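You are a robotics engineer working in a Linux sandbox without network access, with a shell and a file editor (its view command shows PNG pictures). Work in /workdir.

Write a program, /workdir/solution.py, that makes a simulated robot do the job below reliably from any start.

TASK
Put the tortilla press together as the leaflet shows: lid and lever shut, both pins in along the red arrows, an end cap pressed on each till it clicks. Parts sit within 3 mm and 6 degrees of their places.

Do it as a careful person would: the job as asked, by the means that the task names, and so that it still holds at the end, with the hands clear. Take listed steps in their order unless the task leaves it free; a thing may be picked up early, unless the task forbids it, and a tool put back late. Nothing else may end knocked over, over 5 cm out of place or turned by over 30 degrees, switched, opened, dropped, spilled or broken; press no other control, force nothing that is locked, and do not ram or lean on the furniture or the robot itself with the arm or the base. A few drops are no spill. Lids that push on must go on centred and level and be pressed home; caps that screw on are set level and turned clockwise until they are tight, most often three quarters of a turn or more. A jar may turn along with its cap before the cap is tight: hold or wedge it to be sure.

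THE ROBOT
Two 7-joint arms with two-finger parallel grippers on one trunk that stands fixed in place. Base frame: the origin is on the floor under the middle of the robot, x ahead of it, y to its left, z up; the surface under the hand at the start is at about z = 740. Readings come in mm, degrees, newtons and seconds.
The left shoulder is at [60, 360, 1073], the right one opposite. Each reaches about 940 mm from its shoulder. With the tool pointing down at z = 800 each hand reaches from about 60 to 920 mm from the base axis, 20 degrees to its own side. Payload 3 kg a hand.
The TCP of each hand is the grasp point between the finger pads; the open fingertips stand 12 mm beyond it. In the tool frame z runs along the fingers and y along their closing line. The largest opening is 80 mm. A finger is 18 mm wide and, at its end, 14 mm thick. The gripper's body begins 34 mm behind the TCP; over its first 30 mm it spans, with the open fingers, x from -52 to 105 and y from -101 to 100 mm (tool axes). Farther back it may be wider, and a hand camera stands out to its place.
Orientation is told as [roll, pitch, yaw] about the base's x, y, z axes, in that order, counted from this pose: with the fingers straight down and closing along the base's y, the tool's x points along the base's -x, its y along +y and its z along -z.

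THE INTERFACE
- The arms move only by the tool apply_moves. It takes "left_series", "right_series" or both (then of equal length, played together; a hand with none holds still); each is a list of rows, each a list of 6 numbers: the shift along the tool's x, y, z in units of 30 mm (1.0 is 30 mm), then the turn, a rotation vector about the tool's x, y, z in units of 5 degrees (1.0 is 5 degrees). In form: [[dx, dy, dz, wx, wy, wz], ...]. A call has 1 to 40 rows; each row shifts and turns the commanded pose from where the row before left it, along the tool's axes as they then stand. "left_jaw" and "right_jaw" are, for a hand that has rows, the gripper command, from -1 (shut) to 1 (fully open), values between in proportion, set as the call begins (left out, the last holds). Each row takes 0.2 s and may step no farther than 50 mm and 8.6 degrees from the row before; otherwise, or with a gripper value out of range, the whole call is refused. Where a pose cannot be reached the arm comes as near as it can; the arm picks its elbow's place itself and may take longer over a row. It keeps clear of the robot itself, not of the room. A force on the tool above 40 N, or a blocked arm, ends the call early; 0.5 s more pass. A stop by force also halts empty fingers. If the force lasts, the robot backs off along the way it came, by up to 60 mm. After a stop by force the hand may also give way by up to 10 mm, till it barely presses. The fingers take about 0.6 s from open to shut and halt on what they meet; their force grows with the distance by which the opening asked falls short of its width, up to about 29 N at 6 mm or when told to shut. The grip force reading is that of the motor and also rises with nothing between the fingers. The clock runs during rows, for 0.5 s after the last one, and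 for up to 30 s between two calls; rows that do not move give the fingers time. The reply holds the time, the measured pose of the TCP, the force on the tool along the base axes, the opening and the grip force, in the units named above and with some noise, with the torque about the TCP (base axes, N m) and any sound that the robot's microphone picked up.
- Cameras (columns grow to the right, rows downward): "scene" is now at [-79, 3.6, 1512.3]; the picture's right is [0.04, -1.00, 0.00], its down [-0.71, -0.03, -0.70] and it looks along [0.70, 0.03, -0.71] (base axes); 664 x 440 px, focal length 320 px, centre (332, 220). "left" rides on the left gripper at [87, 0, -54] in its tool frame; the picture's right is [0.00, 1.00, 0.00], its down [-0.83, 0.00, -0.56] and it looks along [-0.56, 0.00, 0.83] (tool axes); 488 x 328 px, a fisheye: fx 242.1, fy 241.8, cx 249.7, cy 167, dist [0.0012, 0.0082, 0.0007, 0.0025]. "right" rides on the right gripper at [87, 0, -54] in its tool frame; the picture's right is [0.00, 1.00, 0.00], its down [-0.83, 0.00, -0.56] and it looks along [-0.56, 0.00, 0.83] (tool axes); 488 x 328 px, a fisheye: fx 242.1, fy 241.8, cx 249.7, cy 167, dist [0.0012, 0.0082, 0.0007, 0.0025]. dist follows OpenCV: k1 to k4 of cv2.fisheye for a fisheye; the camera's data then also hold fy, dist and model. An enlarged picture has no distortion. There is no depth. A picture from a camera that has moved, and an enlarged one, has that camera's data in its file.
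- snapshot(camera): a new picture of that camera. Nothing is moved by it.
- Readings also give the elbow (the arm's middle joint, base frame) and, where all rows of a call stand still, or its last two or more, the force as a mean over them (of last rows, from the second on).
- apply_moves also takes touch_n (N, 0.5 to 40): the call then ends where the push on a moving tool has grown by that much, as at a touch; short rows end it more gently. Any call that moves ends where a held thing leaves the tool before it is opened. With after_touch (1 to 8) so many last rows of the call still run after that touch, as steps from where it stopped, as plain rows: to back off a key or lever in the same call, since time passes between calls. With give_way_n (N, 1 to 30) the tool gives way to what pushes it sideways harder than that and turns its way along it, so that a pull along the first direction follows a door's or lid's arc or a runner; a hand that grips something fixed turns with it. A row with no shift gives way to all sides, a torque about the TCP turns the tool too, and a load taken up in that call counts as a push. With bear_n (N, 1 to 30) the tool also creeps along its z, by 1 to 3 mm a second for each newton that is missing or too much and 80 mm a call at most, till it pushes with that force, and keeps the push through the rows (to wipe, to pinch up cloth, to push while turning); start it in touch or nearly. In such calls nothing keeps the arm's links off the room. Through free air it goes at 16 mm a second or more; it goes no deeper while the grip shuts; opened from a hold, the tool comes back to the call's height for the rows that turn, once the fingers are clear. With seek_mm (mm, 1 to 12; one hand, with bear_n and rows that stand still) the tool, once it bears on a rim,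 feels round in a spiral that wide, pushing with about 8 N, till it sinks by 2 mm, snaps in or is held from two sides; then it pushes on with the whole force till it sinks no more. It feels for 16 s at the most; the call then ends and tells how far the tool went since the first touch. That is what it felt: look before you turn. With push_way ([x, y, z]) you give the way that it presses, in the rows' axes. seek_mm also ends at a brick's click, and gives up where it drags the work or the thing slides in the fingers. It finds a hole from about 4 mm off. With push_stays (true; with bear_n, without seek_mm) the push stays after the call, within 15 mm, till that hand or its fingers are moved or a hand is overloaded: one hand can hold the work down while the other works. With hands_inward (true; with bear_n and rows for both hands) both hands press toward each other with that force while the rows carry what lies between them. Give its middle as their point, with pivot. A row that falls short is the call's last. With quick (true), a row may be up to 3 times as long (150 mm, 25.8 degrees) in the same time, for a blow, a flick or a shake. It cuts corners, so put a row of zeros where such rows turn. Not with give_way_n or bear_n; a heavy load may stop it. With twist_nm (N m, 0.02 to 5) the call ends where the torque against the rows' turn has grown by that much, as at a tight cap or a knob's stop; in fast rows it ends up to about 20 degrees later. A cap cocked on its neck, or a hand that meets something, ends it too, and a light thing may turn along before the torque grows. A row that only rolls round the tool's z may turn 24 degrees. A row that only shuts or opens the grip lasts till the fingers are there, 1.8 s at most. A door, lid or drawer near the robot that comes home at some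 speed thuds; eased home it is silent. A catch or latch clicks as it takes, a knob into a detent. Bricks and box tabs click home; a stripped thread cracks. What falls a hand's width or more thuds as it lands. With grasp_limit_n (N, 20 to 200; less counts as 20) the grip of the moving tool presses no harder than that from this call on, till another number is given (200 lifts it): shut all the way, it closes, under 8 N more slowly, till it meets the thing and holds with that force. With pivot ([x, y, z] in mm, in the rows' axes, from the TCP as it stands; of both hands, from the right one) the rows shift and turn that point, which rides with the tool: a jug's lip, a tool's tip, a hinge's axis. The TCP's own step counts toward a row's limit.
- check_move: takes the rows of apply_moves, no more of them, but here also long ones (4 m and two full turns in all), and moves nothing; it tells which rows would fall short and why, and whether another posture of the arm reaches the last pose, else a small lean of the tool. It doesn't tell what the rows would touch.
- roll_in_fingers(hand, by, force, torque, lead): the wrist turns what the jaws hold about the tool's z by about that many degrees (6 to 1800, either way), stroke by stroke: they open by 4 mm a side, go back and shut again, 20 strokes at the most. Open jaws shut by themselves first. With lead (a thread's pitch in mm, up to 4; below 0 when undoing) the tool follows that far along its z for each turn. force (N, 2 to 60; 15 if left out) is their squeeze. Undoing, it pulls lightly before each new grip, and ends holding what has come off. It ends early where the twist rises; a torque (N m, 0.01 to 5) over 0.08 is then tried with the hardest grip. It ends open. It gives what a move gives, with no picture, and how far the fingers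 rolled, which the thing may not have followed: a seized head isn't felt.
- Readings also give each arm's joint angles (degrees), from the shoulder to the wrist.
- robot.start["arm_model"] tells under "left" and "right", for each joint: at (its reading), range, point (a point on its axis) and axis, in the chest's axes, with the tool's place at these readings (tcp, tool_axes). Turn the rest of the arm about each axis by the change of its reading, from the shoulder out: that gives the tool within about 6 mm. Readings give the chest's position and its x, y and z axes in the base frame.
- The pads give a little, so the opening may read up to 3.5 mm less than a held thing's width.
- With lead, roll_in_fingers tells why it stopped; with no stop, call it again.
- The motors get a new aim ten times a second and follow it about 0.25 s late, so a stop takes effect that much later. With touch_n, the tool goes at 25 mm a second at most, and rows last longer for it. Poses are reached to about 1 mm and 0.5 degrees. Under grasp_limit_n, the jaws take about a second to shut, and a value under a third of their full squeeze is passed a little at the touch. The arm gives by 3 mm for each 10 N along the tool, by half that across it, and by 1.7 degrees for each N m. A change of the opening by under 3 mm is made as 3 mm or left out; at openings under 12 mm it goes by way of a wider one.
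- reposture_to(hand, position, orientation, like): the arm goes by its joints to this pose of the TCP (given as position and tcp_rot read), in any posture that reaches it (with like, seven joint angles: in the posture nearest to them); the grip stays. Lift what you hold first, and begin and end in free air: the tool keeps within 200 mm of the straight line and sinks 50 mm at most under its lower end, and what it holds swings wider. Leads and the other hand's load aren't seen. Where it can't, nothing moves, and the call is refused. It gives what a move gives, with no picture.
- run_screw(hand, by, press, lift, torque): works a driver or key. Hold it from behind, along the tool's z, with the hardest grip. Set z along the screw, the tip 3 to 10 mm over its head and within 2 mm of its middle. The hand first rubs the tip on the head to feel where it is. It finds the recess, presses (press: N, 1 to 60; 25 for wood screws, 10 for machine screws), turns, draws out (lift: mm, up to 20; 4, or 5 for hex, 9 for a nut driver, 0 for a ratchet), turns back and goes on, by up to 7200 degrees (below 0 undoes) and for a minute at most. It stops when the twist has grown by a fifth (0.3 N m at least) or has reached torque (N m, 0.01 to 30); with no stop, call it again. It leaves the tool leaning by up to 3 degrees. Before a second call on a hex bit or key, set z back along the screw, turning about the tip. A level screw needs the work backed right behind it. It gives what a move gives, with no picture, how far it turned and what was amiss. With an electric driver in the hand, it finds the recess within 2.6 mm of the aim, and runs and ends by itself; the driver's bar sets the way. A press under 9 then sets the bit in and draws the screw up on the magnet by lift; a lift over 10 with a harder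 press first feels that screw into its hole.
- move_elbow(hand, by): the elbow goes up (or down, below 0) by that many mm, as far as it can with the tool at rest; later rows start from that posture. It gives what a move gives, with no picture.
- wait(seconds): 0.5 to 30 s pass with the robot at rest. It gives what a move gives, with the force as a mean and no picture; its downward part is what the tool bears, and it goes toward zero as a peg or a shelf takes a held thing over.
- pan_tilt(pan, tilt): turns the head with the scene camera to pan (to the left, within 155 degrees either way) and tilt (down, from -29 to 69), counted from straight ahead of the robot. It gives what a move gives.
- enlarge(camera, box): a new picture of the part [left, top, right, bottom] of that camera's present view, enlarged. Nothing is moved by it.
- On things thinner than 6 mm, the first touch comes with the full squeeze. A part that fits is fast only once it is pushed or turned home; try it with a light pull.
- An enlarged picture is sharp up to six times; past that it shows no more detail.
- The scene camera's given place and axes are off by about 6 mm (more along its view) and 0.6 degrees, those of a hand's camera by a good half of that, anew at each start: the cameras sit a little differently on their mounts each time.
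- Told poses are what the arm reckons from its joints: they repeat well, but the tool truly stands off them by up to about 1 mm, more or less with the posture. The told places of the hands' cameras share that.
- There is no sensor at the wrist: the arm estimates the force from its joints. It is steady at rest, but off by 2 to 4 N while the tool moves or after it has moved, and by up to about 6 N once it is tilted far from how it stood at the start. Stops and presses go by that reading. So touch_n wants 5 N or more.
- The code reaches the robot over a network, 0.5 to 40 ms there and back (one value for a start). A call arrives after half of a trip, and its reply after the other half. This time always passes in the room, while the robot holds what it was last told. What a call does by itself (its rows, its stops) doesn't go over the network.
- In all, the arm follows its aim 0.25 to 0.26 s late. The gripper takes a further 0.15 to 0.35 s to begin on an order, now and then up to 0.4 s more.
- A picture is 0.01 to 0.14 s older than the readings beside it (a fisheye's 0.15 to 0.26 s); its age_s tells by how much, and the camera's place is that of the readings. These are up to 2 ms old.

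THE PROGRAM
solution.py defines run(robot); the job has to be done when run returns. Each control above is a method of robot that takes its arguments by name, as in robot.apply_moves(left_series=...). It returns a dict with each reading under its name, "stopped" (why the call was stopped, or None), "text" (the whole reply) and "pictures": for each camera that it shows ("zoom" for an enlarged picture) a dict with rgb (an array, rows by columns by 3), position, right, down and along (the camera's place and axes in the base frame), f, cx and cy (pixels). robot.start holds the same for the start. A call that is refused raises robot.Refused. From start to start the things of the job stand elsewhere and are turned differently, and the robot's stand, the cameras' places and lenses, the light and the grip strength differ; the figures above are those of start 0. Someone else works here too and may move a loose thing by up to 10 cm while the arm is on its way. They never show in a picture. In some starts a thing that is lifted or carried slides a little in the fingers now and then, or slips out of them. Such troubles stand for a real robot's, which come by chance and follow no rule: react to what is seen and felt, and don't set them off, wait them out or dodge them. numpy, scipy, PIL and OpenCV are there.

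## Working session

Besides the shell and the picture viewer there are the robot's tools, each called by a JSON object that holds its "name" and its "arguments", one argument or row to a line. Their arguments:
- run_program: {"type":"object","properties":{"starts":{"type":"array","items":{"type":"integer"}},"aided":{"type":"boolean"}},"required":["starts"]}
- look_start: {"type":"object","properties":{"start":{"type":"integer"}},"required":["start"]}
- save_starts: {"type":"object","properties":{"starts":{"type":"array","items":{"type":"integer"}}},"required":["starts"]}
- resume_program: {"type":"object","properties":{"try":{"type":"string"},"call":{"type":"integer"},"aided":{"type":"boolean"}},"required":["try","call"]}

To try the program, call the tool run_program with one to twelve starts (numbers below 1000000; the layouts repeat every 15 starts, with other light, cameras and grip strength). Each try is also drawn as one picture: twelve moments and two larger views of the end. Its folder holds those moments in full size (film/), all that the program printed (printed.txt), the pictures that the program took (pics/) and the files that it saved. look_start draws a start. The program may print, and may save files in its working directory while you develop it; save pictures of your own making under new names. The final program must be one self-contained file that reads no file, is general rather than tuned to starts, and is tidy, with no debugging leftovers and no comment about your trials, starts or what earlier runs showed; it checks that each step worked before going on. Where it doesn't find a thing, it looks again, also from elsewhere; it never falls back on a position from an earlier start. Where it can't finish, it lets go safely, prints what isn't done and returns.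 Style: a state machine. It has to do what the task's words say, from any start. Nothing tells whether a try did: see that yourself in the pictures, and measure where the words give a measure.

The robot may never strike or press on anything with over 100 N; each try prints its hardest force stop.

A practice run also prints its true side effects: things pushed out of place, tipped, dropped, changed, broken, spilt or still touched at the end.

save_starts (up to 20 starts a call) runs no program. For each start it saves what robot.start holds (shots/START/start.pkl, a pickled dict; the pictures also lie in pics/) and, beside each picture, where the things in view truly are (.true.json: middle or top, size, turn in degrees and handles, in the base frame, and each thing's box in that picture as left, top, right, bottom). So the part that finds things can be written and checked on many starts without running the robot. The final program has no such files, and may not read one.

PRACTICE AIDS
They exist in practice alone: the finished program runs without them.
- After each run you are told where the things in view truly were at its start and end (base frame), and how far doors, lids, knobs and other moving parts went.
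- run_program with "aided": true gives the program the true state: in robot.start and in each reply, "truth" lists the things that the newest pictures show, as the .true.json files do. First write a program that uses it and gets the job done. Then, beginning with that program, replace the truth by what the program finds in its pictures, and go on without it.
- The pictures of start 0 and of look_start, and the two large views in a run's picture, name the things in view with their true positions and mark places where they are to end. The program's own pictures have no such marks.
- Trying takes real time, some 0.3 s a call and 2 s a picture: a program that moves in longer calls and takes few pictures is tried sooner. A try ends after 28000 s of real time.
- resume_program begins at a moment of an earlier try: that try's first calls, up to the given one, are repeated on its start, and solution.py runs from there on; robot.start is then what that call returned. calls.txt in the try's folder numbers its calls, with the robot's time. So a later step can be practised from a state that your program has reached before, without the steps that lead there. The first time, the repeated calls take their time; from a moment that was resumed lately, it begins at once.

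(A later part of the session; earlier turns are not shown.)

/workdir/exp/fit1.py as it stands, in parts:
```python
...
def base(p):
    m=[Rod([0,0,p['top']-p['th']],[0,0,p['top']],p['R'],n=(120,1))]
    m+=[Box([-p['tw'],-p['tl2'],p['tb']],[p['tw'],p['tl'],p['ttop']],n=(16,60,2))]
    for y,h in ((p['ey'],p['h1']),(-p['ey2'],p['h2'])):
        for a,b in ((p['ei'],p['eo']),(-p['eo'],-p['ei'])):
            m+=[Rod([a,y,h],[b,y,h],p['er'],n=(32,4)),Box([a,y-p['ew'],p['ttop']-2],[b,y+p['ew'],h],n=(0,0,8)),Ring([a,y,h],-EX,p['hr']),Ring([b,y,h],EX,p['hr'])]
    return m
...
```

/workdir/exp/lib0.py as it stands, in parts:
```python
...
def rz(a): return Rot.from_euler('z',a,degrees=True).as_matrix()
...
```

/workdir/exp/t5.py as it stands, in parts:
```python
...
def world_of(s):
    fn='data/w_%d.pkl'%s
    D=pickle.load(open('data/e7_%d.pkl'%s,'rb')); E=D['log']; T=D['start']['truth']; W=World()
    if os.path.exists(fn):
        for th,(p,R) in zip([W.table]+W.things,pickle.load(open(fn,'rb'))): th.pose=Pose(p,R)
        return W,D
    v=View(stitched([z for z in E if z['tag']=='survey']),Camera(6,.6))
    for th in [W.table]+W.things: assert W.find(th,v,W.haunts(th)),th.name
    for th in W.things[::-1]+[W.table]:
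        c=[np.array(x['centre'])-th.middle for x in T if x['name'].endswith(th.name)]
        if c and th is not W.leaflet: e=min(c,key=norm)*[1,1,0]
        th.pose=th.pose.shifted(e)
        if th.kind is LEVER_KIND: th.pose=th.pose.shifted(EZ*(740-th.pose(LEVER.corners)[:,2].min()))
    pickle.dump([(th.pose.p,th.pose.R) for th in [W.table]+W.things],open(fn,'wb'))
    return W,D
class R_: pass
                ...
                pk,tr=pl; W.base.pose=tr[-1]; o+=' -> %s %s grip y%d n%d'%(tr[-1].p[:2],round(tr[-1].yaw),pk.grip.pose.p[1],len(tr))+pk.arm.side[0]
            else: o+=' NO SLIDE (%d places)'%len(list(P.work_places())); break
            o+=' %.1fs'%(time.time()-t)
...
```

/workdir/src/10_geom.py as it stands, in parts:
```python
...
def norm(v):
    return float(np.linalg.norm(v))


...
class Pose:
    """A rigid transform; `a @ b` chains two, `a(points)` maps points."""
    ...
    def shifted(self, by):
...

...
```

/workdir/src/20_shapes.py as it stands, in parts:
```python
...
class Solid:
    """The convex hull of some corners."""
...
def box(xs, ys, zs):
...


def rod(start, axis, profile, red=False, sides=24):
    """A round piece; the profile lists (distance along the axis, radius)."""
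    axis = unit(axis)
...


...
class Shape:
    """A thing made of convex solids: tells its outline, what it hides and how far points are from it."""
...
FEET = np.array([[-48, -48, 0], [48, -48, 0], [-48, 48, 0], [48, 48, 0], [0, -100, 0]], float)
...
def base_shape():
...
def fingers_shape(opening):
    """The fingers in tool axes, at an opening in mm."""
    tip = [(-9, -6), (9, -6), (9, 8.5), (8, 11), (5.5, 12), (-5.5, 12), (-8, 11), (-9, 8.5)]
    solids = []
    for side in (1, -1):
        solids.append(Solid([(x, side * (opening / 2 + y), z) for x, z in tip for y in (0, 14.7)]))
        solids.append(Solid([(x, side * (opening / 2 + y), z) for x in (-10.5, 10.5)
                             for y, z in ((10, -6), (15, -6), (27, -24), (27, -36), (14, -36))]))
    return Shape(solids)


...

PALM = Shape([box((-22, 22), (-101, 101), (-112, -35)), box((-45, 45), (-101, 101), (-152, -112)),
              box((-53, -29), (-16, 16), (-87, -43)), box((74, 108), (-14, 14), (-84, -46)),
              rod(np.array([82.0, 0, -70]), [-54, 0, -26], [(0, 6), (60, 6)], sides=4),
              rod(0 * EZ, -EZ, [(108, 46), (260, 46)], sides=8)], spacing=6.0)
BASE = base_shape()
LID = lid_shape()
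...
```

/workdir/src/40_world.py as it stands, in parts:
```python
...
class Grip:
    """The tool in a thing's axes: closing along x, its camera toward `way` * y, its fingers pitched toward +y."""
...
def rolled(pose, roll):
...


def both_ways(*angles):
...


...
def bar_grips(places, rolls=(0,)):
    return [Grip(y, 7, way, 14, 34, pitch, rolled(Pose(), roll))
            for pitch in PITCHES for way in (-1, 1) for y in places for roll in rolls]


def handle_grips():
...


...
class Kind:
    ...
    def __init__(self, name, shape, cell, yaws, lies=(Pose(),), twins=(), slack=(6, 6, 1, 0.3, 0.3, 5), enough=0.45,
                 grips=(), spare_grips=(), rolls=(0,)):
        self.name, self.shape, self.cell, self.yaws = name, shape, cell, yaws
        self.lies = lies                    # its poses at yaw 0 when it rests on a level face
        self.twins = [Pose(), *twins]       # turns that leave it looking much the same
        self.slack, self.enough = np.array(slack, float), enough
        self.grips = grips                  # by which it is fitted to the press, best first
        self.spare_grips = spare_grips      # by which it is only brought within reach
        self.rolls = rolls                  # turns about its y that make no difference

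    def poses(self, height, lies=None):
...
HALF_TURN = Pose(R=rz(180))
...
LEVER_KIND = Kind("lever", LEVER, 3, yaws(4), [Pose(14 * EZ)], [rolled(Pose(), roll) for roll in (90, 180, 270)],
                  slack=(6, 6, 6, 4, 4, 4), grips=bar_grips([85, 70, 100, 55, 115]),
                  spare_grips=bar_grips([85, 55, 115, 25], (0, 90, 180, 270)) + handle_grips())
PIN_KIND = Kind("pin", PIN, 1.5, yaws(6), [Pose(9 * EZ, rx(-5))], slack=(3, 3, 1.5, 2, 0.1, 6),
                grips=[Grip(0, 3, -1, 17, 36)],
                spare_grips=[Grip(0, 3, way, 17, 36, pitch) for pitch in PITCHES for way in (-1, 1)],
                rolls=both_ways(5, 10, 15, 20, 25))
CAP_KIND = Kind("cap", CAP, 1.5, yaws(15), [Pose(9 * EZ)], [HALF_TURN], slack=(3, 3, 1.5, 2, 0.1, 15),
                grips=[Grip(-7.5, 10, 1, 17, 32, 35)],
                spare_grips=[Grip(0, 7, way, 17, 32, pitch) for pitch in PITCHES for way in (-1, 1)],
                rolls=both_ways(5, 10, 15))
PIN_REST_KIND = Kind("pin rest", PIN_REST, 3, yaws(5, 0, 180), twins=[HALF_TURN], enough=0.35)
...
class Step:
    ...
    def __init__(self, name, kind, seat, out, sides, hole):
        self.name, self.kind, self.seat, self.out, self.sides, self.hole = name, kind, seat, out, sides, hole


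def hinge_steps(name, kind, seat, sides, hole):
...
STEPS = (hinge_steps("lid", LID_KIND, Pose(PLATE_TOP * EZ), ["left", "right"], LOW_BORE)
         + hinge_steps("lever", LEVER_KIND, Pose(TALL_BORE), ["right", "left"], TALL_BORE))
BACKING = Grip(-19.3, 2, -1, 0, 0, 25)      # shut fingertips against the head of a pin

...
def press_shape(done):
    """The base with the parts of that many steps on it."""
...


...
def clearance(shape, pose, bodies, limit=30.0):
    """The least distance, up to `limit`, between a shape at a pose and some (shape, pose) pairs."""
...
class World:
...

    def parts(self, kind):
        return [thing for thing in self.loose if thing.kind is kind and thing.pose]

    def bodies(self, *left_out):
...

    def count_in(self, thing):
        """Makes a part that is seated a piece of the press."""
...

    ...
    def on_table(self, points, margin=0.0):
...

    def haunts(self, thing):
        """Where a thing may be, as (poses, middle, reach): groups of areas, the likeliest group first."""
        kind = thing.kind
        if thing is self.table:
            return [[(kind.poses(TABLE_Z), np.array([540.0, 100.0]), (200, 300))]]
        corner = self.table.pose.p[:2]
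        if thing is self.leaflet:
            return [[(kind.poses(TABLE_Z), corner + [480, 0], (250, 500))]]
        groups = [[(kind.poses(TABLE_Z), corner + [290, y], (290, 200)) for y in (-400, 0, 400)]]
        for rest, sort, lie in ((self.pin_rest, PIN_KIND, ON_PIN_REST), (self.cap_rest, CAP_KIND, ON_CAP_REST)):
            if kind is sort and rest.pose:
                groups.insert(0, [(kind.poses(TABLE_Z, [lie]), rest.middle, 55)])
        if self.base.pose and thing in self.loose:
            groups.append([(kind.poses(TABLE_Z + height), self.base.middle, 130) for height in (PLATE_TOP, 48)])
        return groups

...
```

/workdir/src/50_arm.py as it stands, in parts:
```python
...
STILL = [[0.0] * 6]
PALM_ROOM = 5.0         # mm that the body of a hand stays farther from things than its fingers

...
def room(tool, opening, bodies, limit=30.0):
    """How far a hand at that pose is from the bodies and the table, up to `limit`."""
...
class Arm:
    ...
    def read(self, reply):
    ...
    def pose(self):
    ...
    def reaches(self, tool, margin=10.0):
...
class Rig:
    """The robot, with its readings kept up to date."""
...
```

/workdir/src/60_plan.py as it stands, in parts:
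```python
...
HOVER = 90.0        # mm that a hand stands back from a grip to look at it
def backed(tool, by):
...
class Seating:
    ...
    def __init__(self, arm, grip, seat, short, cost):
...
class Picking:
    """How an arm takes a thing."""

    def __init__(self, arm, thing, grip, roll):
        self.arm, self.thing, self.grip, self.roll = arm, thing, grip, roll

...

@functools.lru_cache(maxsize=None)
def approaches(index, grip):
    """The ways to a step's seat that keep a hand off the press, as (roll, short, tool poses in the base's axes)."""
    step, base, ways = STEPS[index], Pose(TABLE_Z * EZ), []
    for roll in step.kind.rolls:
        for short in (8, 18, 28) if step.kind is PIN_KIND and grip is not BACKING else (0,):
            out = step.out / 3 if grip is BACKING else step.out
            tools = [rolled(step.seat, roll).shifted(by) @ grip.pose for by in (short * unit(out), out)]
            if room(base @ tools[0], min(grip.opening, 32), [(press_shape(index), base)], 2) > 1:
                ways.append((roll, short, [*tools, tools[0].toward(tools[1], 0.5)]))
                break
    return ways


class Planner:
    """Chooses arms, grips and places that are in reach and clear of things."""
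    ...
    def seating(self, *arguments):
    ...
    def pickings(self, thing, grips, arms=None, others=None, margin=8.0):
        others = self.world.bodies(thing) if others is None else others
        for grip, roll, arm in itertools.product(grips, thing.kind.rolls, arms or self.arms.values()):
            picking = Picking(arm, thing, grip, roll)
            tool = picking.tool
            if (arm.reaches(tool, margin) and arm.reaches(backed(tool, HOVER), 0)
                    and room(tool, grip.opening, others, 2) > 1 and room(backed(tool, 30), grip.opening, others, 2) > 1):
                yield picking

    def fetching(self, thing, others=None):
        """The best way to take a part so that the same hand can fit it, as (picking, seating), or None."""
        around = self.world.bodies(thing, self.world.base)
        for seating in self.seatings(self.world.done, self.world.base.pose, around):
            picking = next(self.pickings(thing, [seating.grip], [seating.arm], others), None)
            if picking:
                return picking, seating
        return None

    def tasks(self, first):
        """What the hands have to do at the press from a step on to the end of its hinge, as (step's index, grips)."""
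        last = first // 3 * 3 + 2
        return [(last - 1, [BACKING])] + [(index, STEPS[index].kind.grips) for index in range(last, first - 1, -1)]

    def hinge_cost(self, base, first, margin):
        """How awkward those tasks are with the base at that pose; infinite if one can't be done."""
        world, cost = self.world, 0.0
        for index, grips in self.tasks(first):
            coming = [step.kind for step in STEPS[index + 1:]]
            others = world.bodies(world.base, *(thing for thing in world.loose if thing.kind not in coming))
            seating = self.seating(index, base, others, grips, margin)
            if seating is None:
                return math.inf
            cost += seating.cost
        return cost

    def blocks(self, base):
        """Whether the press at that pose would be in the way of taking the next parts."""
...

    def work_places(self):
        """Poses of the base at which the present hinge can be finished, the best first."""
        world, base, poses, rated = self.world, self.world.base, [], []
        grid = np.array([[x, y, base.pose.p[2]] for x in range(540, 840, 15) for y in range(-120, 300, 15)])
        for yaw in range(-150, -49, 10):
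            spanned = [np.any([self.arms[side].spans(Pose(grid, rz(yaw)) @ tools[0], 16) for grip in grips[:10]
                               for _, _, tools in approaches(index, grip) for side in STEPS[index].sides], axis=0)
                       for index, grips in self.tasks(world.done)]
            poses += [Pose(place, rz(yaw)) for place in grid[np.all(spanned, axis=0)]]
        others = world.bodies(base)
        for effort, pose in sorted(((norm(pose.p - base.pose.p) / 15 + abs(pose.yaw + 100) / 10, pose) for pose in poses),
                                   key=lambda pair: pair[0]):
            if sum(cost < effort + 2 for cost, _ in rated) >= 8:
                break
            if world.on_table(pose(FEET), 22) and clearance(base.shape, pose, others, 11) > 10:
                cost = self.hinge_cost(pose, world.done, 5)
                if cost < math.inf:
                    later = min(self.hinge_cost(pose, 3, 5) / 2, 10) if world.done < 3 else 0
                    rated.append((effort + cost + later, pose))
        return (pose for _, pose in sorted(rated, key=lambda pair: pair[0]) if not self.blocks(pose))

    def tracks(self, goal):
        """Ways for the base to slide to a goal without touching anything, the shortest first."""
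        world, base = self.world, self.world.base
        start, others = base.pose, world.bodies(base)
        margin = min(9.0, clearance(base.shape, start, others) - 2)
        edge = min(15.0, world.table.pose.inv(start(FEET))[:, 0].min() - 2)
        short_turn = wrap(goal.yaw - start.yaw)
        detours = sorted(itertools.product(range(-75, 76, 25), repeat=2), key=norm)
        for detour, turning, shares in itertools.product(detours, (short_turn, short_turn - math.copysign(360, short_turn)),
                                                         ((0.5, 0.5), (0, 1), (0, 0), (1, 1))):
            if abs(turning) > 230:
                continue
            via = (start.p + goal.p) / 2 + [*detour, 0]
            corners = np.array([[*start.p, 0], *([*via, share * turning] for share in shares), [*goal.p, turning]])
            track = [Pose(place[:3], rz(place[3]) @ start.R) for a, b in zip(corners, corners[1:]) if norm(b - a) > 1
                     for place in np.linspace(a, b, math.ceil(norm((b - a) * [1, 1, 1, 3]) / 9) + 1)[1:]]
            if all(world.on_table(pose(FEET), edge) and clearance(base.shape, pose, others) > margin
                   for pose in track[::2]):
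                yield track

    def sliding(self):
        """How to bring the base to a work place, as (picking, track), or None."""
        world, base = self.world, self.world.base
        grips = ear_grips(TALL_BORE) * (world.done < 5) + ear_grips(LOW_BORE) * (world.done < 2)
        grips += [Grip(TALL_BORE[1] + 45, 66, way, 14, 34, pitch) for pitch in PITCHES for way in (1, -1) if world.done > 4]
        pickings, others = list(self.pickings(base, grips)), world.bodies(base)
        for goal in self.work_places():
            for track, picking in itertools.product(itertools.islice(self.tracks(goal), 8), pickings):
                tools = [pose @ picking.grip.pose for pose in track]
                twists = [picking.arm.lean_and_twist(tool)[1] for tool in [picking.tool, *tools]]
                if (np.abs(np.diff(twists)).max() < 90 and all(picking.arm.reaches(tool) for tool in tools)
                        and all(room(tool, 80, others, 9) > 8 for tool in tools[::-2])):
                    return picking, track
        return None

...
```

View /workdir/v/a.png

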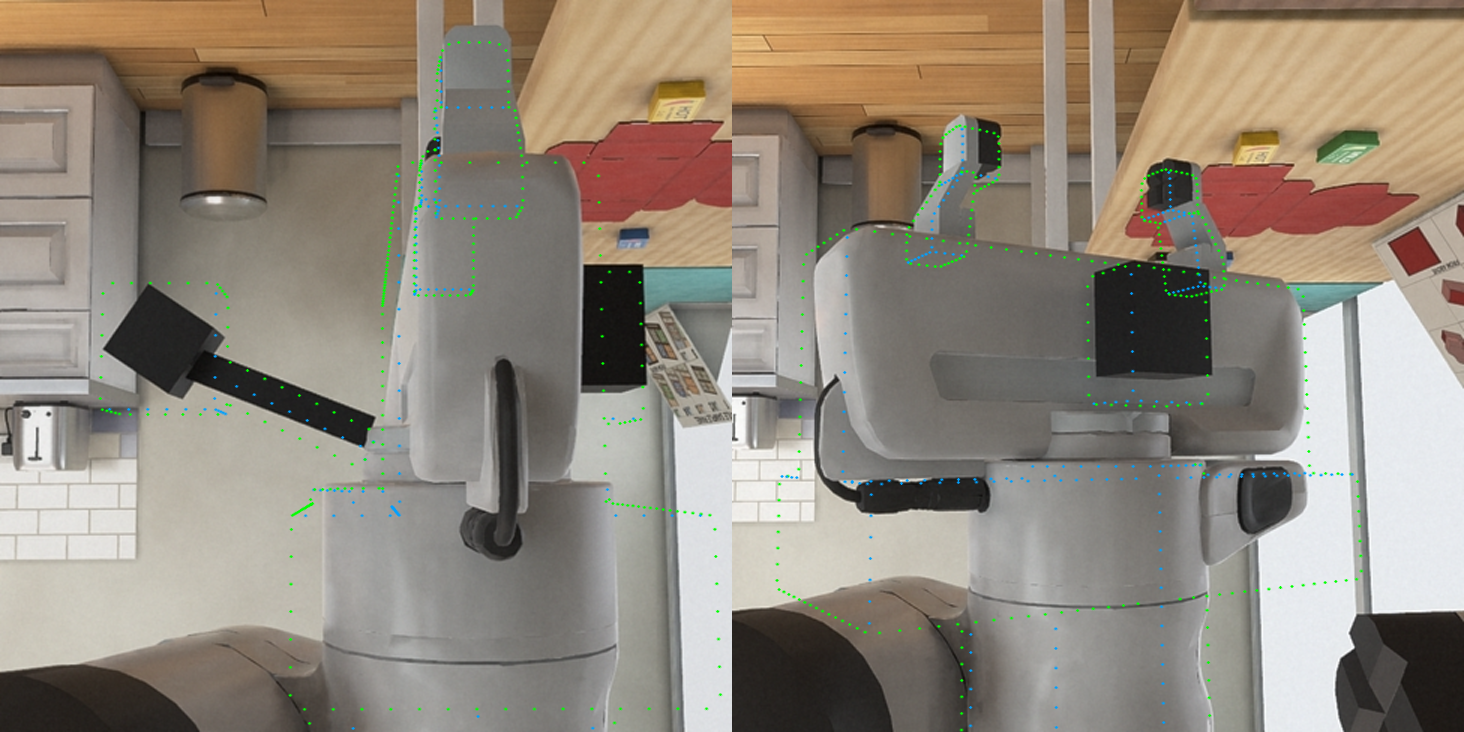

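```bash
cd /workdir && python3 - <<'E'
p='src/20_shapes.py'; s=open(p).read()
old=s[s.index('PALM = Shape('):s.index('BASE = base_shape()')]
new='''PALM = Shape([Solid([(x * wide, y * long, z) for x in (-1, 1) for y in (-1, 1)
                     for wide, long, z in ((18, 96, -34), (22, 101, -42), (30, 101, -112))]),
              box((-53, -22), (-16, 16), (-87, -43)),
              Solid([(x, y, z) for y in (-14, 14) for x, z in ((97, -46), (111, -66), (90, -80), (76, -61))]),
              rod(np.array([84.0, 0, -70]), [-54, 0, -26], [(0, 6), (60, 6)], sides=4),
              rod(-122 * EZ, EY, [(40, 10), (101, 10)], sides=4),
              rod(-130 * EZ, -EX - EY, [(40, 26), (88, 20)], sides=6),
              rod(0 * EZ, -EZ, [(108, 46), (260, 46)], sides=8)], spacing=4.0)
'''
s=s.replace(old,new); open(p,'w').write(s)
E
sed -i 's/^PALM_ROOM = 5.0 /PALM_ROOM = 3.0 /' src/50_arm.py
cat > exp/t6.py <<'E'
__name__='x'; exec(open('/workdir/exp/t5.py').read())
s=int(sys.argv[1]); W,D=world_of(s); r=R_(); r.start=D['start']; rig=Rig(r,W); P=Planner(W,rig.arms)
CAP_KIND.rolls=both_ways(5,10,15,20,25)
BK={t:Grip(-19.3,2,-1,0,0,t) for t in (15,20,25,30,35)}
CP={(t,w):Grip(-7.5,10,w,17,32,t) for t,w in ((35,1),(45,1),(25,1),(25,-1),(15,-1))}
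if len(sys.argv)<3:
  for k,c in CP.items():
    L=Pose([0,0,1000])@STEPS[2].seat@c.pose
    print(k,[(t,round(clearance(PALM,Pose([0,0,1000])@STEPS[1].seat@b.pose,[(PALM,L)],60))) for t,b in BK.items()],[a for a,_,_ in approaches(2,c)])
for yaw in map(int,sys.argv[2:]):
  print('yaw',yaw)
  for x in range(780,600,-10):
    oo=[]
    for bt,ck in (((25,),[(35,1)]),((25,30,35),[(35,1)]),((15,20,25,30),[(25,-1)]),((20,25,30),[(15,-1)])):
      o=''
      for y in range(*((190,110,-10) if s==14 else (130,-30,-10))):
        p=Pose([x,y,740],rz(yaw)); ch=''
        if not W.on_table(p(FEET),10): ch='_'
        elif clearance(BASE,p,W.bodies(W.base),11)<=8: ch='#'
        else:
            for (i,g),n in zip(P.tasks(0),'bcpl'):
                found=None
                for gg in ([BK[t] for t in bt] if n=='b' else [CP[k] for k in ck] if n=='c' else g[:4]):
                    if n=='b': BACKING=gg
                    if P.seating(i,p,[],[gg],3):
                        found=found or n.upper()
                        if any(P.seating(i,p,W.bodies(W.base,*W.parts(LID_KIND),pin),[gg],3) for pin in W.parts(PIN_KIND)): found='ok'; break
                if found!='ok': ch=found or n; break
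        o+=ch or '.'
      oo.append(o)
    if oo[0].strip('_#b'): print(x,' | '.join(oo))
E
python3 exp/t6.py 6; (python3 exp/t6.py 6 -100 -110 -120 -130 -140 > /tmp/a.txt & python3 exp/t6.py 14 -70 -80 -90 -100 -110 > /tmp/b.txt; wait); cat /tmp/a.txt /tmp/b.txt
```

```text
(35, 1) [(15, 8), (20, 16), (25, 23), (30, 29), (35, 35)] [0, 5, -5, 10, -10, -15, -20, -25]
(45, 1) [(15, 27), (20, 34), (25, 41), (30, 48), (35, 53)] [0, 5, -5, 10, -10, -15, -20, -25]
(25, 1) [(15, -5), (20, -2), (25, 4), (30, 10), (35, 16)] [0, 5, -5, 10, -10, -15, -20, -25]
(25, -1) [(15, 22), (20, 27), (25, 30), (30, 33), (35, 35)] [0, 5, -5, 10, -10, -15, -20, -25]
(15, -1) [(15, 11), (20, 15), (25, 18), (30, 21), (35, 24)] [0, 5, -5, 10, -10, -15, -20, -25]
yaw -100
770 bbbbbbbbbbbccc## | bbbbbbbbbccccc## | bbbbbbbbbbcccc## | bbbbbbbbbbcccc##
760 bbbbbbbbcccccc## | bbbbbbbBcccccc## | bbbbbbbBcccccc## | bbbbbbbBcccccc##
750 bbbbbbcccccccc## | bbbbBBcccccccc## | bbbbbBcccccccc## | bbbbbBcccccccc##
740 bbbbpcccccc_____ | bbBppcccccc_____ | bbbppppcccc_____ | bbbppppcccc_____
yaw -110
780 bbbbbbbccccccc## | bbbbbBBccccccc## | bbbbbbBccccccc## | bbbbbbBccccccc##
770 bbbbbccccccccc## | bbbBcccccccccc## | bbbbcccccccccc## | bbbbcccccccccc##
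760 bbbccccccccccc## | bccccccccccccc## | bbcccccccccccc## | bbcccccccccccc##
750 bccccccccccccc## | cccccccccccccc## | cccccccccccccc## | cccccccccccccc##
740 cccccccccccccc## | cccccccccccccc## | cccccccccccccc## | cccccccccccccc##
yaw -120
780 bbccccccccccc### | ccccccccccccc### | bcccccccccccc### | bcccccccccccc###
770 ccccccccccccc### | ccccccccccccc### | ccccccccccccc### | ccccccccccccc###
760 cccccccccccBc### | cccccccccccBc### | ccccccccccccc### | ccccccccccccc###
750 ccccccccccccc### | ccccccccccccc### | ccccccccccccc### | ccccccccccccc###
740 cccccccccccB#### | cccccccccccB#### | cccccccccccc#### | cccccccccccc####
730 cccccccccccc#### | cccccccccccc#### | cccccccccccc#### | cccccccccccc####
yaw -130
780 ccccccccccBBc### | ccccccccccBBc### | ccccccccccccc### | ccccccccccccc###
770 ccccccccccBB#### | ccccccccccBB#### | cccccccccccc#### | cccccccccccc####
760 ccccccccccc##### | ccccccccccc##### | ccccccccccc##### | ccccccccccc#####
750 cccccccccc###### | cccccccccc###### | cccccccccc###### | cccccccccc######
740 ccccccccccc##### | ccccccccccc##### | ccccccccccc##### | ccccccccccc#####
730 cccccccccccc#### | cccccccccccc#### | cccccccccccc#### | cccccccccccc####
720 cccccccccccccc## | cccccccccccccc## | cccccccccccccc## | cccccccccccccc##
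yaw -140
780 cccccccccc###### | cccccccccc###### | cccccccccc###### | cccccccccc######
770 cccccccccc###### | cccccccccc###### | cccccccccc###### | cccccccccc######
760 cccccccccc###### | cccccccccc###### | cccccccccc###### | cccccccccc######
750 ccccccccccc##### | ccccccccccc##### | ccccccccccc##### | ccccccccccc#####
740 cccccccccccc#### | cccccccccccc#### | cccccccccccc#### | cccccccccccc####
730 ccccccccccccc### | ccccccccccccc### | ccccccccccccc### | ccccccccccccc###
720 cccccccccccc#### | cccccccccccc#### | cccccccccccc#### | cccccccccccc####
710 ccccccccccc##### | ccccccccccc##### | ccccccccccc##### | ccccccccccc#####
yaw -70
640 ##bbbcc# | ##bbbcc# | ##bp...# | ##bbb..#
630 ##bcccc# | ##bcccc# | ##p...P# | ##b...P#
yaw -80
660 ##bbcc## | ##bbcc## | ##bpp.## | ##bbp.##
650 ###ccc## | ###ccc## | ###p..## | ###p..##
640 ###ccc## | ###ccc## | ###.PP## | ###.PP##
630 _____c## | _____c## | _____P## | _____P##
yaw -90
680 #bbp#### | #bpp#### | #bpp#### | #bpp####
670 #ppp.### | #ppp.### | #ppp.### | #ppp.###
660 #ppPP### | #ppPP### | #ppPP### | #ppPP###
650 ####P### | ####P### | ####P### | ####P###
640 ####P### | ####P### | ####P### | ####P###
yaw -100
700 #bpp#### | #ppp#### | #ppp#### | #ppp####
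690 #ppp#### | #ppp#### | #ppp#### | #ppp####
680 ###.#### | ###.#### | ###.#### | ###.####
670 ###P#### | ###P#### | ###P#### | ###P####
660 ##PP#### | ##PP#### | ##PP#### | ##PP####
650 ##P.#### | ##P.#### | ##P.#### | ##P.####
yaw -110
720 bpp##### | ppp##### | ppp##### | ppp#####
710 ppp##### | ppp##### | ppp##### | ppp#####
700 #pp##### | #pp##### | #pp##### | #pp#####
690 ###P#### | ###P#### | ###P#### | ###P####
680 ###P#### | ###P#### | ###P#### | ###P####
```

```bash
cd /workdir && python3 - <<'E'
p='src/40_world.py'; s=open(p).read()
s=s.replace("grips=(), spare_grips=(), rolls=(0,)):","grips=(), spare_grips=(), rolls=(0,), rises=(0,)):")
s=s.replace('''        self.rolls = rolls                  # turns about its y that make no difference
''','''        self.rolls = rolls                  # turns about its y by which a grip may differ
        self.rises = rises                  # and mm by which it may be higher
''')
s=s.replace('''grips=bar_grips([85, 70, 100, 55, 115]),
                  spare_grips=bar_grips([85, 55, 115, 25], (0, 90, 180, 270)) + handle_grips())''','''grips=bar_grips([85, 70, 100, 55, 115]),
                  spare_grips=bar_grips([85, 55, 115, 25], (0, 90, 180, 270)) + handle_grips(),
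                  rolls=both_ways(5, 10), rises=(0, 2, 4))''')
s=s.replace("rolls=both_ways(5, 10, 15, 20, 25))","rolls=both_ways(5, 10, 15, 20, 25), rises=(0, 1.5))")
s=s.replace("rolls=both_ways(5, 10, 15))","rolls=both_ways(5, 10, 15), rises=(0, 1))")
s=s.replace("Grip(y, 7, way, 14, 34,","Grip(y, 7, way, 14, 28,")
s=s.replace('''        self.name, self.kind, self.seat, self.out, self.sides, self.hole = name, kind, seat, out, sides, hole
''','''        self.name, self.kind, self.seat, self.out, self.sides, self.hole = name, kind, seat, out, sides, hole
        self.rolls = kind.rolls if kind in (PIN_KIND, CAP_KIND) else (0,)
''')
open(p,'w').write(s)
p='src/60_plan.py'; s=open(p).read()
s=s.replace("for roll in step.kind.rolls:","for roll in step.rolls:")
old=s[s.index('    def __init__(self, arm, thing, grip, roll):'):s.index('@functools.lru_cache(maxsize=None)\ndef approaches')]
new='''    def __init__(self, arm, thing, grip, roll, rise):
        self.arm, self.thing, self.grip, self.roll, self.rise = arm, thing, grip, roll, rise

    @property
    def tool(self):
        return (rolled(self.thing.pose, self.roll) @ self.grip.pose).shifted(self.rise * EZ)


'''
s=s.replace(old,new)
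old=s[s.index('        for grip, roll, arm in itertools.product(grips, thing.kind.rolls'):s.index('    def fetching(')]
new='''        kind = thing.kind
        for roll, rise, grip, arm in itertools.product(kind.rolls, kind.rises, grips, arms or self.arms.values()):
            picking = Picking(arm, thing, grip, roll, rise)
            tool = picking.tool
            if (arm.reaches(tool, margin) and arm.reaches(backed(tool, HOVER), 0)
                    and all(room(backed(tool, by), grip.opening, others, 2) > 1 for by in (0, 25))):
                yield picking

'''
s=s.replace(old,new)
old=s[s.index('        around = self.world.bodies(thing, self.world.base)'):s.index('    def tasks(')]
new='''        around = self.world.bodies(thing, self.world.base)
        seatings = {}
        for seating in sorted(self.seatings(self.world.done, self.world.base.pose, around), key=lambda way: way.cost):
            seatings.setdefault((seating.arm, seating.grip), seating)
        for picking in self.pickings(thing, thing.kind.grips, others=others):
            if (picking.arm, picking.grip) in seatings:
                return picking, seatings[picking.arm, picking.grip]
        return None

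'''
s=s.replace(old,new)
s=s.replace('''        world, cost = self.world, 0.0
        for index, grips in self.tasks(first):''','''        world, cost = self.world, 0.0
        if not world.on_table(base(FEET), 10):
            cost = 20.0 if first < 3 else math.inf
        for index, grips in self.tasks(first):''')
s=s.replace("if world.on_table(pose(FEET), 22) and clearance","if world.on_table(pose(FEET[:4]), 25) and clearance")
s=s.replace("edge = min(15.0, world.table.pose.inv(start(FEET))[:, 0].min() - 2)","feet = FEET if all(world.on_table(pose(FEET), 10) for pose in (start, goal)) else FEET[:4]")
s=s.replace("world.on_table(pose(FEET), edge)","world.on_table(pose(feet), 8)")
open(p,'w').write(s)
E
(timeout 550 python3 exp/t5.py 0 1 2 3 4 5 6 7 > /tmp/a.txt 2>&1 &  timeout 550 python3 exp/t5.py 8 9 10 11 12 13 14 > /tmp/b.txt 2>&1; wait); cat /tmp/a.txt /tmp/b.txt
```

```text
0 edge 526 -> [645.  90.] -100 grip y-100 n18l 3.6s c0 | lid l r0/0 s0 y12 w-1 p0 | pin r r-15/0 s8 | cap l r0/0 s0 c0 | lever r r0/0 s0 y85 w-1 p0 | pin r r0/0 s8 | cap l r0/0 s0 3.8s
1 edge 559 -> [675.  75.] -110 grip y-100 n54l 2.9s c4 | lid l r0/0 s0 y12 w1 p0 | pin r r0/0 s8 | cap l r0/0 s0 c0 | lever r r0/0 s0 y70 w1 p10 | pin r r0/0 s8 | cap l r0/0 s0 3.0s
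2 edge 529 -> [660. 120.] -100 grip y-100 n36l 5.4s c7 | lid l r0/0 s0 y12 w1 p0 | pin r r0/-4 s28 | cap l r0/0 s0 c0 | lever r r0/0 s0 y115 w-1 p0 | pin r r0/0 s8 | cap l r0/0 s0 5.5s
3 edge 533 -> [645. 135.] -120 grip y-100 n18l 3.6s c0 | lid l r0/0 s0 y12 w1 p0 | pin r r0/0 s8 | cap l r0/0 s0 -> [645. 135.] -90 grip y-100 n10l 4.5s c0 | HANDOVER (7.0, 115.0, 0.0 | -90.0, 0.0, 90.0) (475.0, -0.0, 925.1 | 0.0, -45.0, -90.0) (0.0, 55.0, 7.0 | 180.0, 0.0, -90.0) | pin r r0/0 s8 | cap l r0/0 s0 4.8s
4 edge 535 -> [645. 120.] -120 grip y-100 n16l 3.6s c0 | lid l r0/0 s0 y12 w1 p0 | pin r r0/0 s8 | cap l r0/0 s0 c0 | lever r r0/0 s0 y85 w-1 p0 | pin r r0/0 s8 | cap l r0/0 s0 3.7s
5 edge 528 -> [645. 120.] -120 grip y-100 n54l 5.3s c1 | lid l r0/0 s0 y12 w1 p0 | pin r r0/0 s8 | cap l r0/0 s0 NO SLIDE (0 places) 6.3s
6 edge 631 -> [720.  75.] -100 grip y-100 n22l 0.3s c48 | lid l r0/0 s0 y12 w1 p10 | pin r r0/-14 s28 | cap l r0/4 s0 -> [750.  75.] -100 grip y-100 n4l 0.6s c0 | lever r r0/0 s0 y70 w-1 p0 | pin r r0/0 s8 | cap l r0/0 s0 0.7s
7 edge 532 -> [630. 105.] -130 grip y-100 n48l 5.4s c1 | lid l r0/0 s0 y12 w-1 p0 | pin r r0/0 s8 | cap l r0/0 s0 c0 | lever r r0/0 s0 y85 w-1 p0 | pin r r0/0 s8 | cap l r0/0 s0 5.5s
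8 edge 528 -> [645. 105.] -110 grip y-100 n12l 4.7s c1 | lid l r0/0 s0 y12 w1 p0 | pin r r0/0 s8 | cap l r0/0 s0 c0 | lever r r0/0 s0 y85 w1 p0 | pin r r0/0 s8 | cap l r0/0 s0 5.0s
9 edge 527 -> [630. 150.] -120 grip y-100 n24r 5.6s c0 | lid l r0/0 s0 y12 w1 p0 | pin r r0/0 s8 | cap l r0/0 s0 -> [645. 135.] -100 grip y-100 n8l 6.5s c0 | lever r r-10/0 s0 y70 w-1 p0 | pin r r0/0 s8 | cap l r0/0 s0 6.7s
10 edge 556 -> [660. 150.] -120 grip y-100 n65l 4.3s c0 | lid l r0/0 s0 y12 w-1 p0 | pin r r0/0 s8 | cap l r0/0 s0 NO SLIDE (0 places) 5.3s
11 edge 528 -> [660. 135.] -120 grip y-100 n12r 3.9s c0 | lid l r0/0 s0 y12 w1 p0 | pin r r0/0 s8 | cap l r0/0 s0 c0 | lever r r0/0 s0 y85 w-1 p0 | pin r r0/0 s8 | cap l r0/0 s0 4.0s
12 edge 556 -> [675.  75.] -110 grip y-100 n40l 2.5s c0 | lid l r0/0 s0 y12 w1 p0 | pin r r0/0 s8 | cap l r0/0 s0 c0 | FERRY | pin r r0/0 s8 | cap l r0/0 s0 2.9s
13 edge 531 -> [645. 150.] -120 grip y-100 n64l 3.4s c0 | lid l r0/0 s0 y12 w-1 p0 | pin r r0/0 s8 | cap l r15/0 s0 c0 | lever r r0/0 s0 y85 w-1 p0 | pin r r0/0 s8 | cap l r0/0 s0 3.6s
14 edge 523 NO SLIDE (0 places) 4.8s
```

```bash
cd /workdir && cat > exp/t7.py <<'E'
__name__='x'; exec(open('/workdir/exp/t5.py').read())
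for s,bp in ((5,Pose([645,120,740],rz(-120))),(10,Pose([660,150,740],rz(-120)))):
    W,D=world_of(s); r=R_(); r.start=D['start']; rig=Rig(r,W); P=Planner(W,rig.arms); W.base.pose=bp
    for k in range(3): W.count_in(W.parts(STEPS[k].kind)[0])
    print(s,P.hinge_cost(bp,3,2),P.blocks(bp),W.parts(LEVER_KIND)[0].pose)
    for index in (3,4,5):
        kind=STEPS[index].kind
        for th in W.parts(kind):
            print([(w.arm.side,w.tool,round(clearance(PALM,w.tool,[(press_shape(index),bp)]))) for w in itertools.islice(P.pickings(th,kind.grips,others=[]),2)])
    print([ (i,P.seating(i,bp,W.bodies(W.base),g,5) is not None) for i,g in P.tasks(3)])
W,D=world_of(14); r=R_(); r.start=D['start']; rig=Rig(r,W); P=Planner(W,rig.arms)
for yaw in (-70,-90,-110):
  for x in range(690,570,-15):
    o=''
    for y in range(195,0,-15):
        p=Pose([x,y,740],rz(yaw)); ch=''
        if not W.on_table(p(FEET[:4]),25): ch='_'
        elif clearance(BASE,p,W.bodies(W.base),11)<=10: ch='#'
        else:
            for (i,g),n in zip(P.tasks(0),'bcpl'):
                if not P.seating(i,p,[],g,5): ch=n; break
                if not P.seating(i,p,W.bodies(W.base,*W.parts(LID_KIND)),g,5): ch=n.upper(); break
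        o+=ch or ('x' if P.blocks(p) else '.')
    print(yaw,x,o)
E
python3 exp/t7.py
```

```text
5 0.0 True (850.7, -277.7, 752.9 | -2.4, -1.0, 11.8)
[('right', (833.2, -194.3, 756.3 | -179.0, -2.4, -78.2), 30), ('right', (836.2, -209.0, 757.0 | -179.0, -2.4, -78.2), 30)]
[('right', (663.2, -164.8, 772.4 | -180.0, 1.8, -70.5), 30), ('right', (663.2, -164.8, 773.9 | -180.0, 1.8, -70.5), 30)]
[('left', (581.5, 251.4, 778.9 | 180.0, -35.5, 93.6), -10), ('left', (581.5, 251.4, 779.9 | 180.0, -35.5, 93.6), -10)]
[(4, True), (5, True), (4, True), (3, True)]
10 0.0 True (612.3, -263.5, 751.2 | -0.5, -0.8, -81.8)
[('right', (696.5, -251.2, 757.4 | -179.2, -0.5, -171.8), 30), ('right', (681.7, -253.4, 757.5 | -179.2, -0.5, -171.8), 30)]
[('right', (660.1, -151.0, 772.2 | -179.9, 1.8, -78.5), 30), ('right', (660.1, -151.0, 773.7 | -179.9, 1.8, -78.5), 30)]
[('left', (628.8, 269.7, 778.8 | -180.0, -35.6, 73.3), -4), ('left', (628.8, 269.7, 779.8 | -180.0, -35.6, 73.3), -3)]
[(4, True), (5, True), (4, True), (3, True)]
-70 690 bbb##########
-70 675 bbb##########
-70 660 ##bb#########
-70 645 ##bbb########
-70 630 ##bcB########
-70 615 ###ccBB######
-70 600 _____________
-70 585 _____________
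-90 690 #bb##########
-90 675 #bb##########
-90 660 #ppP#########
-90 645 ###B#########
-90 630 ####B########
-90 615 ###BB########
-90 600 ###PB########
-90 585 _____________
-110 690 #############
-110 675 #############
-110 660 #############
-110 645 #############
-110 630 #############
-110 615 #############
-110 600 _____________
-110 585 _____________
```

```bash
cd /workdir && python3 - <<'E'
p='src/40_world.py'; s=open(p).read()
s=s.replace('''    def parts(self, kind):
        return [thing for thing in self.loose if thing.kind is kind and thing.pose]
''','''    def parts(self, kind, base=None):
        """The loose parts of a kind that have been found, the nearest to the base first."""
        found = [thing for thing in self.loose if thing.kind is kind and thing.pose]
        return sorted(found, key=lambda thing: norm(thing.middle - (base or self.base.pose).p))

    def used_up(self, index, base):
        """The loose parts that are taken for the steps up to that one."""
        kinds = [step.kind for step in STEPS[self.done:index + 1]]
        return [thing for kind in set(kinds) for thing in self.parts(kind, base)[:kinds.count(kind)]]
''')
open(p,'w').write(s)
p='src/60_plan.py'; s=open(p).read()
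s=s.replace('''            coming = [step.kind for step in STEPS[index + 1:]]
            others = world.bodies(world.base, *(thing for thing in world.loose if thing.kind not in coming))
''','''            others = world.bodies(world.base, *world.used_up(index, base))
''')
open(p,'w').write(s)
p='exp/t5.py'; s=open(p).read()
s=s.replace("th.pose=Pose(p,R)\n","th.pose=Pose(p,R)\n        for c in W.parts(CAP_KIND):\n            if c.pose.R[1,1]>0: c.pose=c.pose@HALF_TURN\n")
open(p,'w').write(s)
E
(timeout 550 python3 exp/t5.py 5 6 13  > /tmp/a.txt 2>&1 &  timeout 550 python3 exp/t5.py 10 14 > /tmp/b.txt 2>&1; wait); cat /tmp/a.txt /tmp/b.txt
```

```text
5 edge 528 -> [660.  60.] -100 grip y-100 n60l 4.2s c2 | lid l r0/0 s0 y12 w1 p0 | pin r r0/0 s8 | cap l r0/0 s0 c0 | lever r r0/0 s0 y85 w-1 p0 | pin r r0/0 s8 | cap l r0/0 s0 4.5s
6 edge 631 -> [720.  75.] -100 grip y-100 n22l 0.5s c48 | lid l r0/0 s0 y12 w1 p10 | pin r r0/-14 s28 | cap l r0/4 s0 -> [750.  75.] -100 grip y-100 n4l 0.8s c0 | lever r r0/0 s0 y70 w-1 p0 | pin r r0/0 s8 | cap l r0/0 s0 0.8s
13 edge 531 -> [645. 150.] -120 grip y-100 n64l 4.3s c0 | lid l r0/0 s0 y12 w-1 p0 | pin r r0/0 s8 | cap l r15/0 s0 c0 | lever r r0/0 s0 y85 w-1 p0 | pin r r0/0 s8 | cap l r15/0 s0 4.4s
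10 edge 556 -> [660.  75.] -110 grip y-100 n56l 5.6s c4 | lid l r0/0 s0 y12 w1 p0 | pin r r0/0 s8 | cap l r0/0 s0 c0 | lever r r0/0 s0 y85 w-1 p0 | pin r r0/0 s8 | cap l r0/0 s0 6.0s
14 edge 523 NO SLIDE (0 places) 4.6s
```

```bash
cd /workdir && python3 - <<'E'
p='src/40_world.py'; s=open(p).read()
s=s.replace("BACKING = Grip(-19.3, 2, -1, 0, 0, 25) ","BACKING = Grip(-19.3, 6, -1, 0, 0, 25) ")
open(p,'w').write(s)
p='src/20_shapes.py'; s=open(p).read()
s=s.replace('''    tip = [(-9, -6), (9, -6), (9, 8.5), (8, 11), (5.5, 12), (-5.5, 12), (-8, 11), (-9, 8.5)]
''','')
s=s.replace("solids.append(Solid([(x, side * (opening / 2 + y), z) for x, z in tip for y in (0, 14.7)]))","solids.append(box((-9, 9), (side * opening / 2, side * (opening / 2 + 14.5)), (-6, 12)))")
open(p,'w').write(s)
p='src/60_plan.py'; s=open(p).read()
s=s.replace("def work_places(self):","def work_places(self, spacing):").replace("for x in range(540, 840, 15) for y in range(-120, 300, 15)","for x in range(540, 840, spacing) for y in range(-120, 300, spacing)")
s=s.replace("self.hinge_cost(pose, world.done, 5)","self.hinge_cost(pose, world.done, 4)").replace("self.hinge_cost(pose, 3, 5)","self.hinge_cost(pose, 3, 4)")
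s=s.replace("for goal in self.work_places():","for goal in (goal for spacing in (18, 8) for goal in self.work_places(spacing)):")
open(p,'w').write(s)
E
sed -i 's/P.work_places()/P.work_places(8)/' exp/t5.py
(timeout 550 python3 exp/t5.py 5 6 13  > /tmp/a.txt 2>&1 &  timeout 550 python3 exp/t5.py 10 14 > /tmp/b.txt 2>&1; wait); cat /tmp/a.txt /tmp/b.txt
```

```text
5 edge 528 -> [666.  60.] -100 grip y-100 n60l 3.3s c1 | lid l r0/0 s0 y12 w1 p0 | pin r r0/0 s8 | cap l r0/0 s0 c0 | lever r r0/0 s0 y85 w-1 p0 | pin r r0/0 s8 | cap l r0/0 s0 3.5s
6 edge 631 -> [720.  78.] -100 grip y-100 n22l 0.3s c44 | lid l r0/0 s0 y12 w1 p10 | pin r r0/-14 s28 | cap l r0/4 s0 -> [738.  78.] -110 grip y-100 n4l 0.6s c0 | lever r r0/0 s0 y70 w-1 p0 | pin r r0/0 s8 | cap l r0/0 s0 0.6s
13 edge 531 -> [630. 132.] -120 grip y-100 n64l 3.3s c0 | lid l r0/0 s0 y12 w-1 p0 | pin r r0/0 s8 | cap l r15/0 s0 c0 | lever r r0/0 s0 y85 w-1 p0 | pin r r0/0 s8 | cap l r15/0 s0 3.6s
10 edge 556 -> [666.  60.] -100 grip y-100 n58l 4.5s c4 | lid l r0/0 s0 y12 w1 p0 | pin r r0/0 s8 | cap l r0/0 s0 c0 | lever r r0/0 s0 y85 w-1 p0 | pin r r0/0 s8 | cap l r0/0 s0 4.9s
14 edge 523 NO SLIDE (1 places) 9.1s
```

```bash
cd /workdir && sed -i 's/grips=\[Grip(-7.5, 10, 1, 17, 32, 35)\],/grips=[Grip(-7.5, 10, 1, 17, 30, 35), Grip(-5, 10, -1, 17, 30, 25)],/' src/40_world.py && cat > exp/t7.py <<'E'
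__name__='x'; exec(open('/workdir/exp/t5.py').read())
W,D=world_of(14); r=R_(); r.start=D['start']; rig=Rig(r,W); P=Planner(W,rig.arms)
print([(t.name,t.pose) for t in W.things if 'rest' in t.name or t.name=='pin'])
for x in range(730,590,-8):
  oo=[]
  for yaw in (-60,-70,-80,-90,-100,-110):
    o=''
    for y in range(200,80,-8):
        p=Pose([x,y,740],rz(yaw)); ch=''
        if not W.on_table(p(FEET[:4]),25): ch='_'
        elif clearance(BASE,p,W.bodies(W.base),11)<=7: ch='#'
        else:
            for (i,g),n in zip(P.tasks(0),'bcpl'):
                if not P.seating(i,p,[],g,4): ch=n; break
                if not P.seating(i,p,W.bodies(W.base,*W.used_up(i,p)),g,4): ch=n.upper(); break
        o+=ch or ('x' if P.blocks(p) else '.')
    oo.append(o)
  print(x,' | '.join(oo))
E
python3 exp/t7.py
```

```text
[('lever rest', (802.9, -172.9, 738.4 | 0.5, -0.6, 109.0)), ('pin rest', (753.8, 33.0, 737.4 | 0.0, 0.7, -2.5)), ('cap rest', (575.9, 281.0, 738.9 | 0.4, 0.3, 74.1)), ('pin', (787.9, 3.5, 768.8 | -0.2, -0.0, -2.0)), ('pin', (717.9, 6.6, 770.3 | 4.1, 0.1, -3.9))]
730 bbbbb########## | bbbbb########## | bbbbb########## | bbbbb########## | bbbbb########## | bbbbB##########
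722 bbbbb########## | bbbbb########## | bbbbb########## | bbbbb########## | bbbbb########## | bbpBB##########
714 bbbbb########## | bbbbb########## | bbbbb########## | bbbbb########## | bbbbb########## | bpppB##########
706 bbbbbb######### | bbbbbb######### | bbbbbb######### | bbbbbb######### | bbbppB######### | pppppp#########
698 bbbbbb######### | bbbbbb######### | bbbbbb######### | bbbbbb######### | ##pppp######### | ###pp##########
690 bbbbbb######### | bbbbbb######### | bbbbbb######### | ##bbbp######### | ###ppp######### | #####P#########
682 bbbbbbb######## | bbbbbbb######## | bbbbbbb######## | ##bpppp######## | #####p.######## | #####P#########
674 bbbbbbb######## | bbbbbbb######## | bbbbbbb######## | ##ppppp######## | ####pPP######## | #####P#########
666 ##bbbbbb####### | ##bbbbbb####### | #bbbbBpp####### | ##pppp..####### | ####PPP######## | ###############
658 ###bbbbbb###### | ####bbbbb###### | ####ppp..###### | ##pppPPP####### | ####PPP######## | ###############
650 ###bbbbbbb##### | ####bbbBBB##### | #####p...###### | ######PP####### | ####PPP######## | ###############
642 ##bbbbbbbb.#### | ####bppB..##### | #####.PPP###### | ######PP####### | ######..####### | ###############
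634 ###bbbbbbBB#### | ####pp....##### | #####.PPP###### | #######P.###### | #######.####### | ###############
626 ####bbb..BB#### | ####....PP##### | #####.PPPP##### | ######....##### | ############### | ###############
618 #####b.....P### | #####...PPPP..# | #####.PPP...### | ######....##### | ############### | ###############
610 _______________ | ___##...PPP...# | #####.......### | ######....##### | #######..###### | ########..#####
602 _______________ | _______________ | _______________ | ######....##### | _____##.....### | _______________
594 _______________ | _______________ | _______________ | _______________ | _______________ | _______________
```

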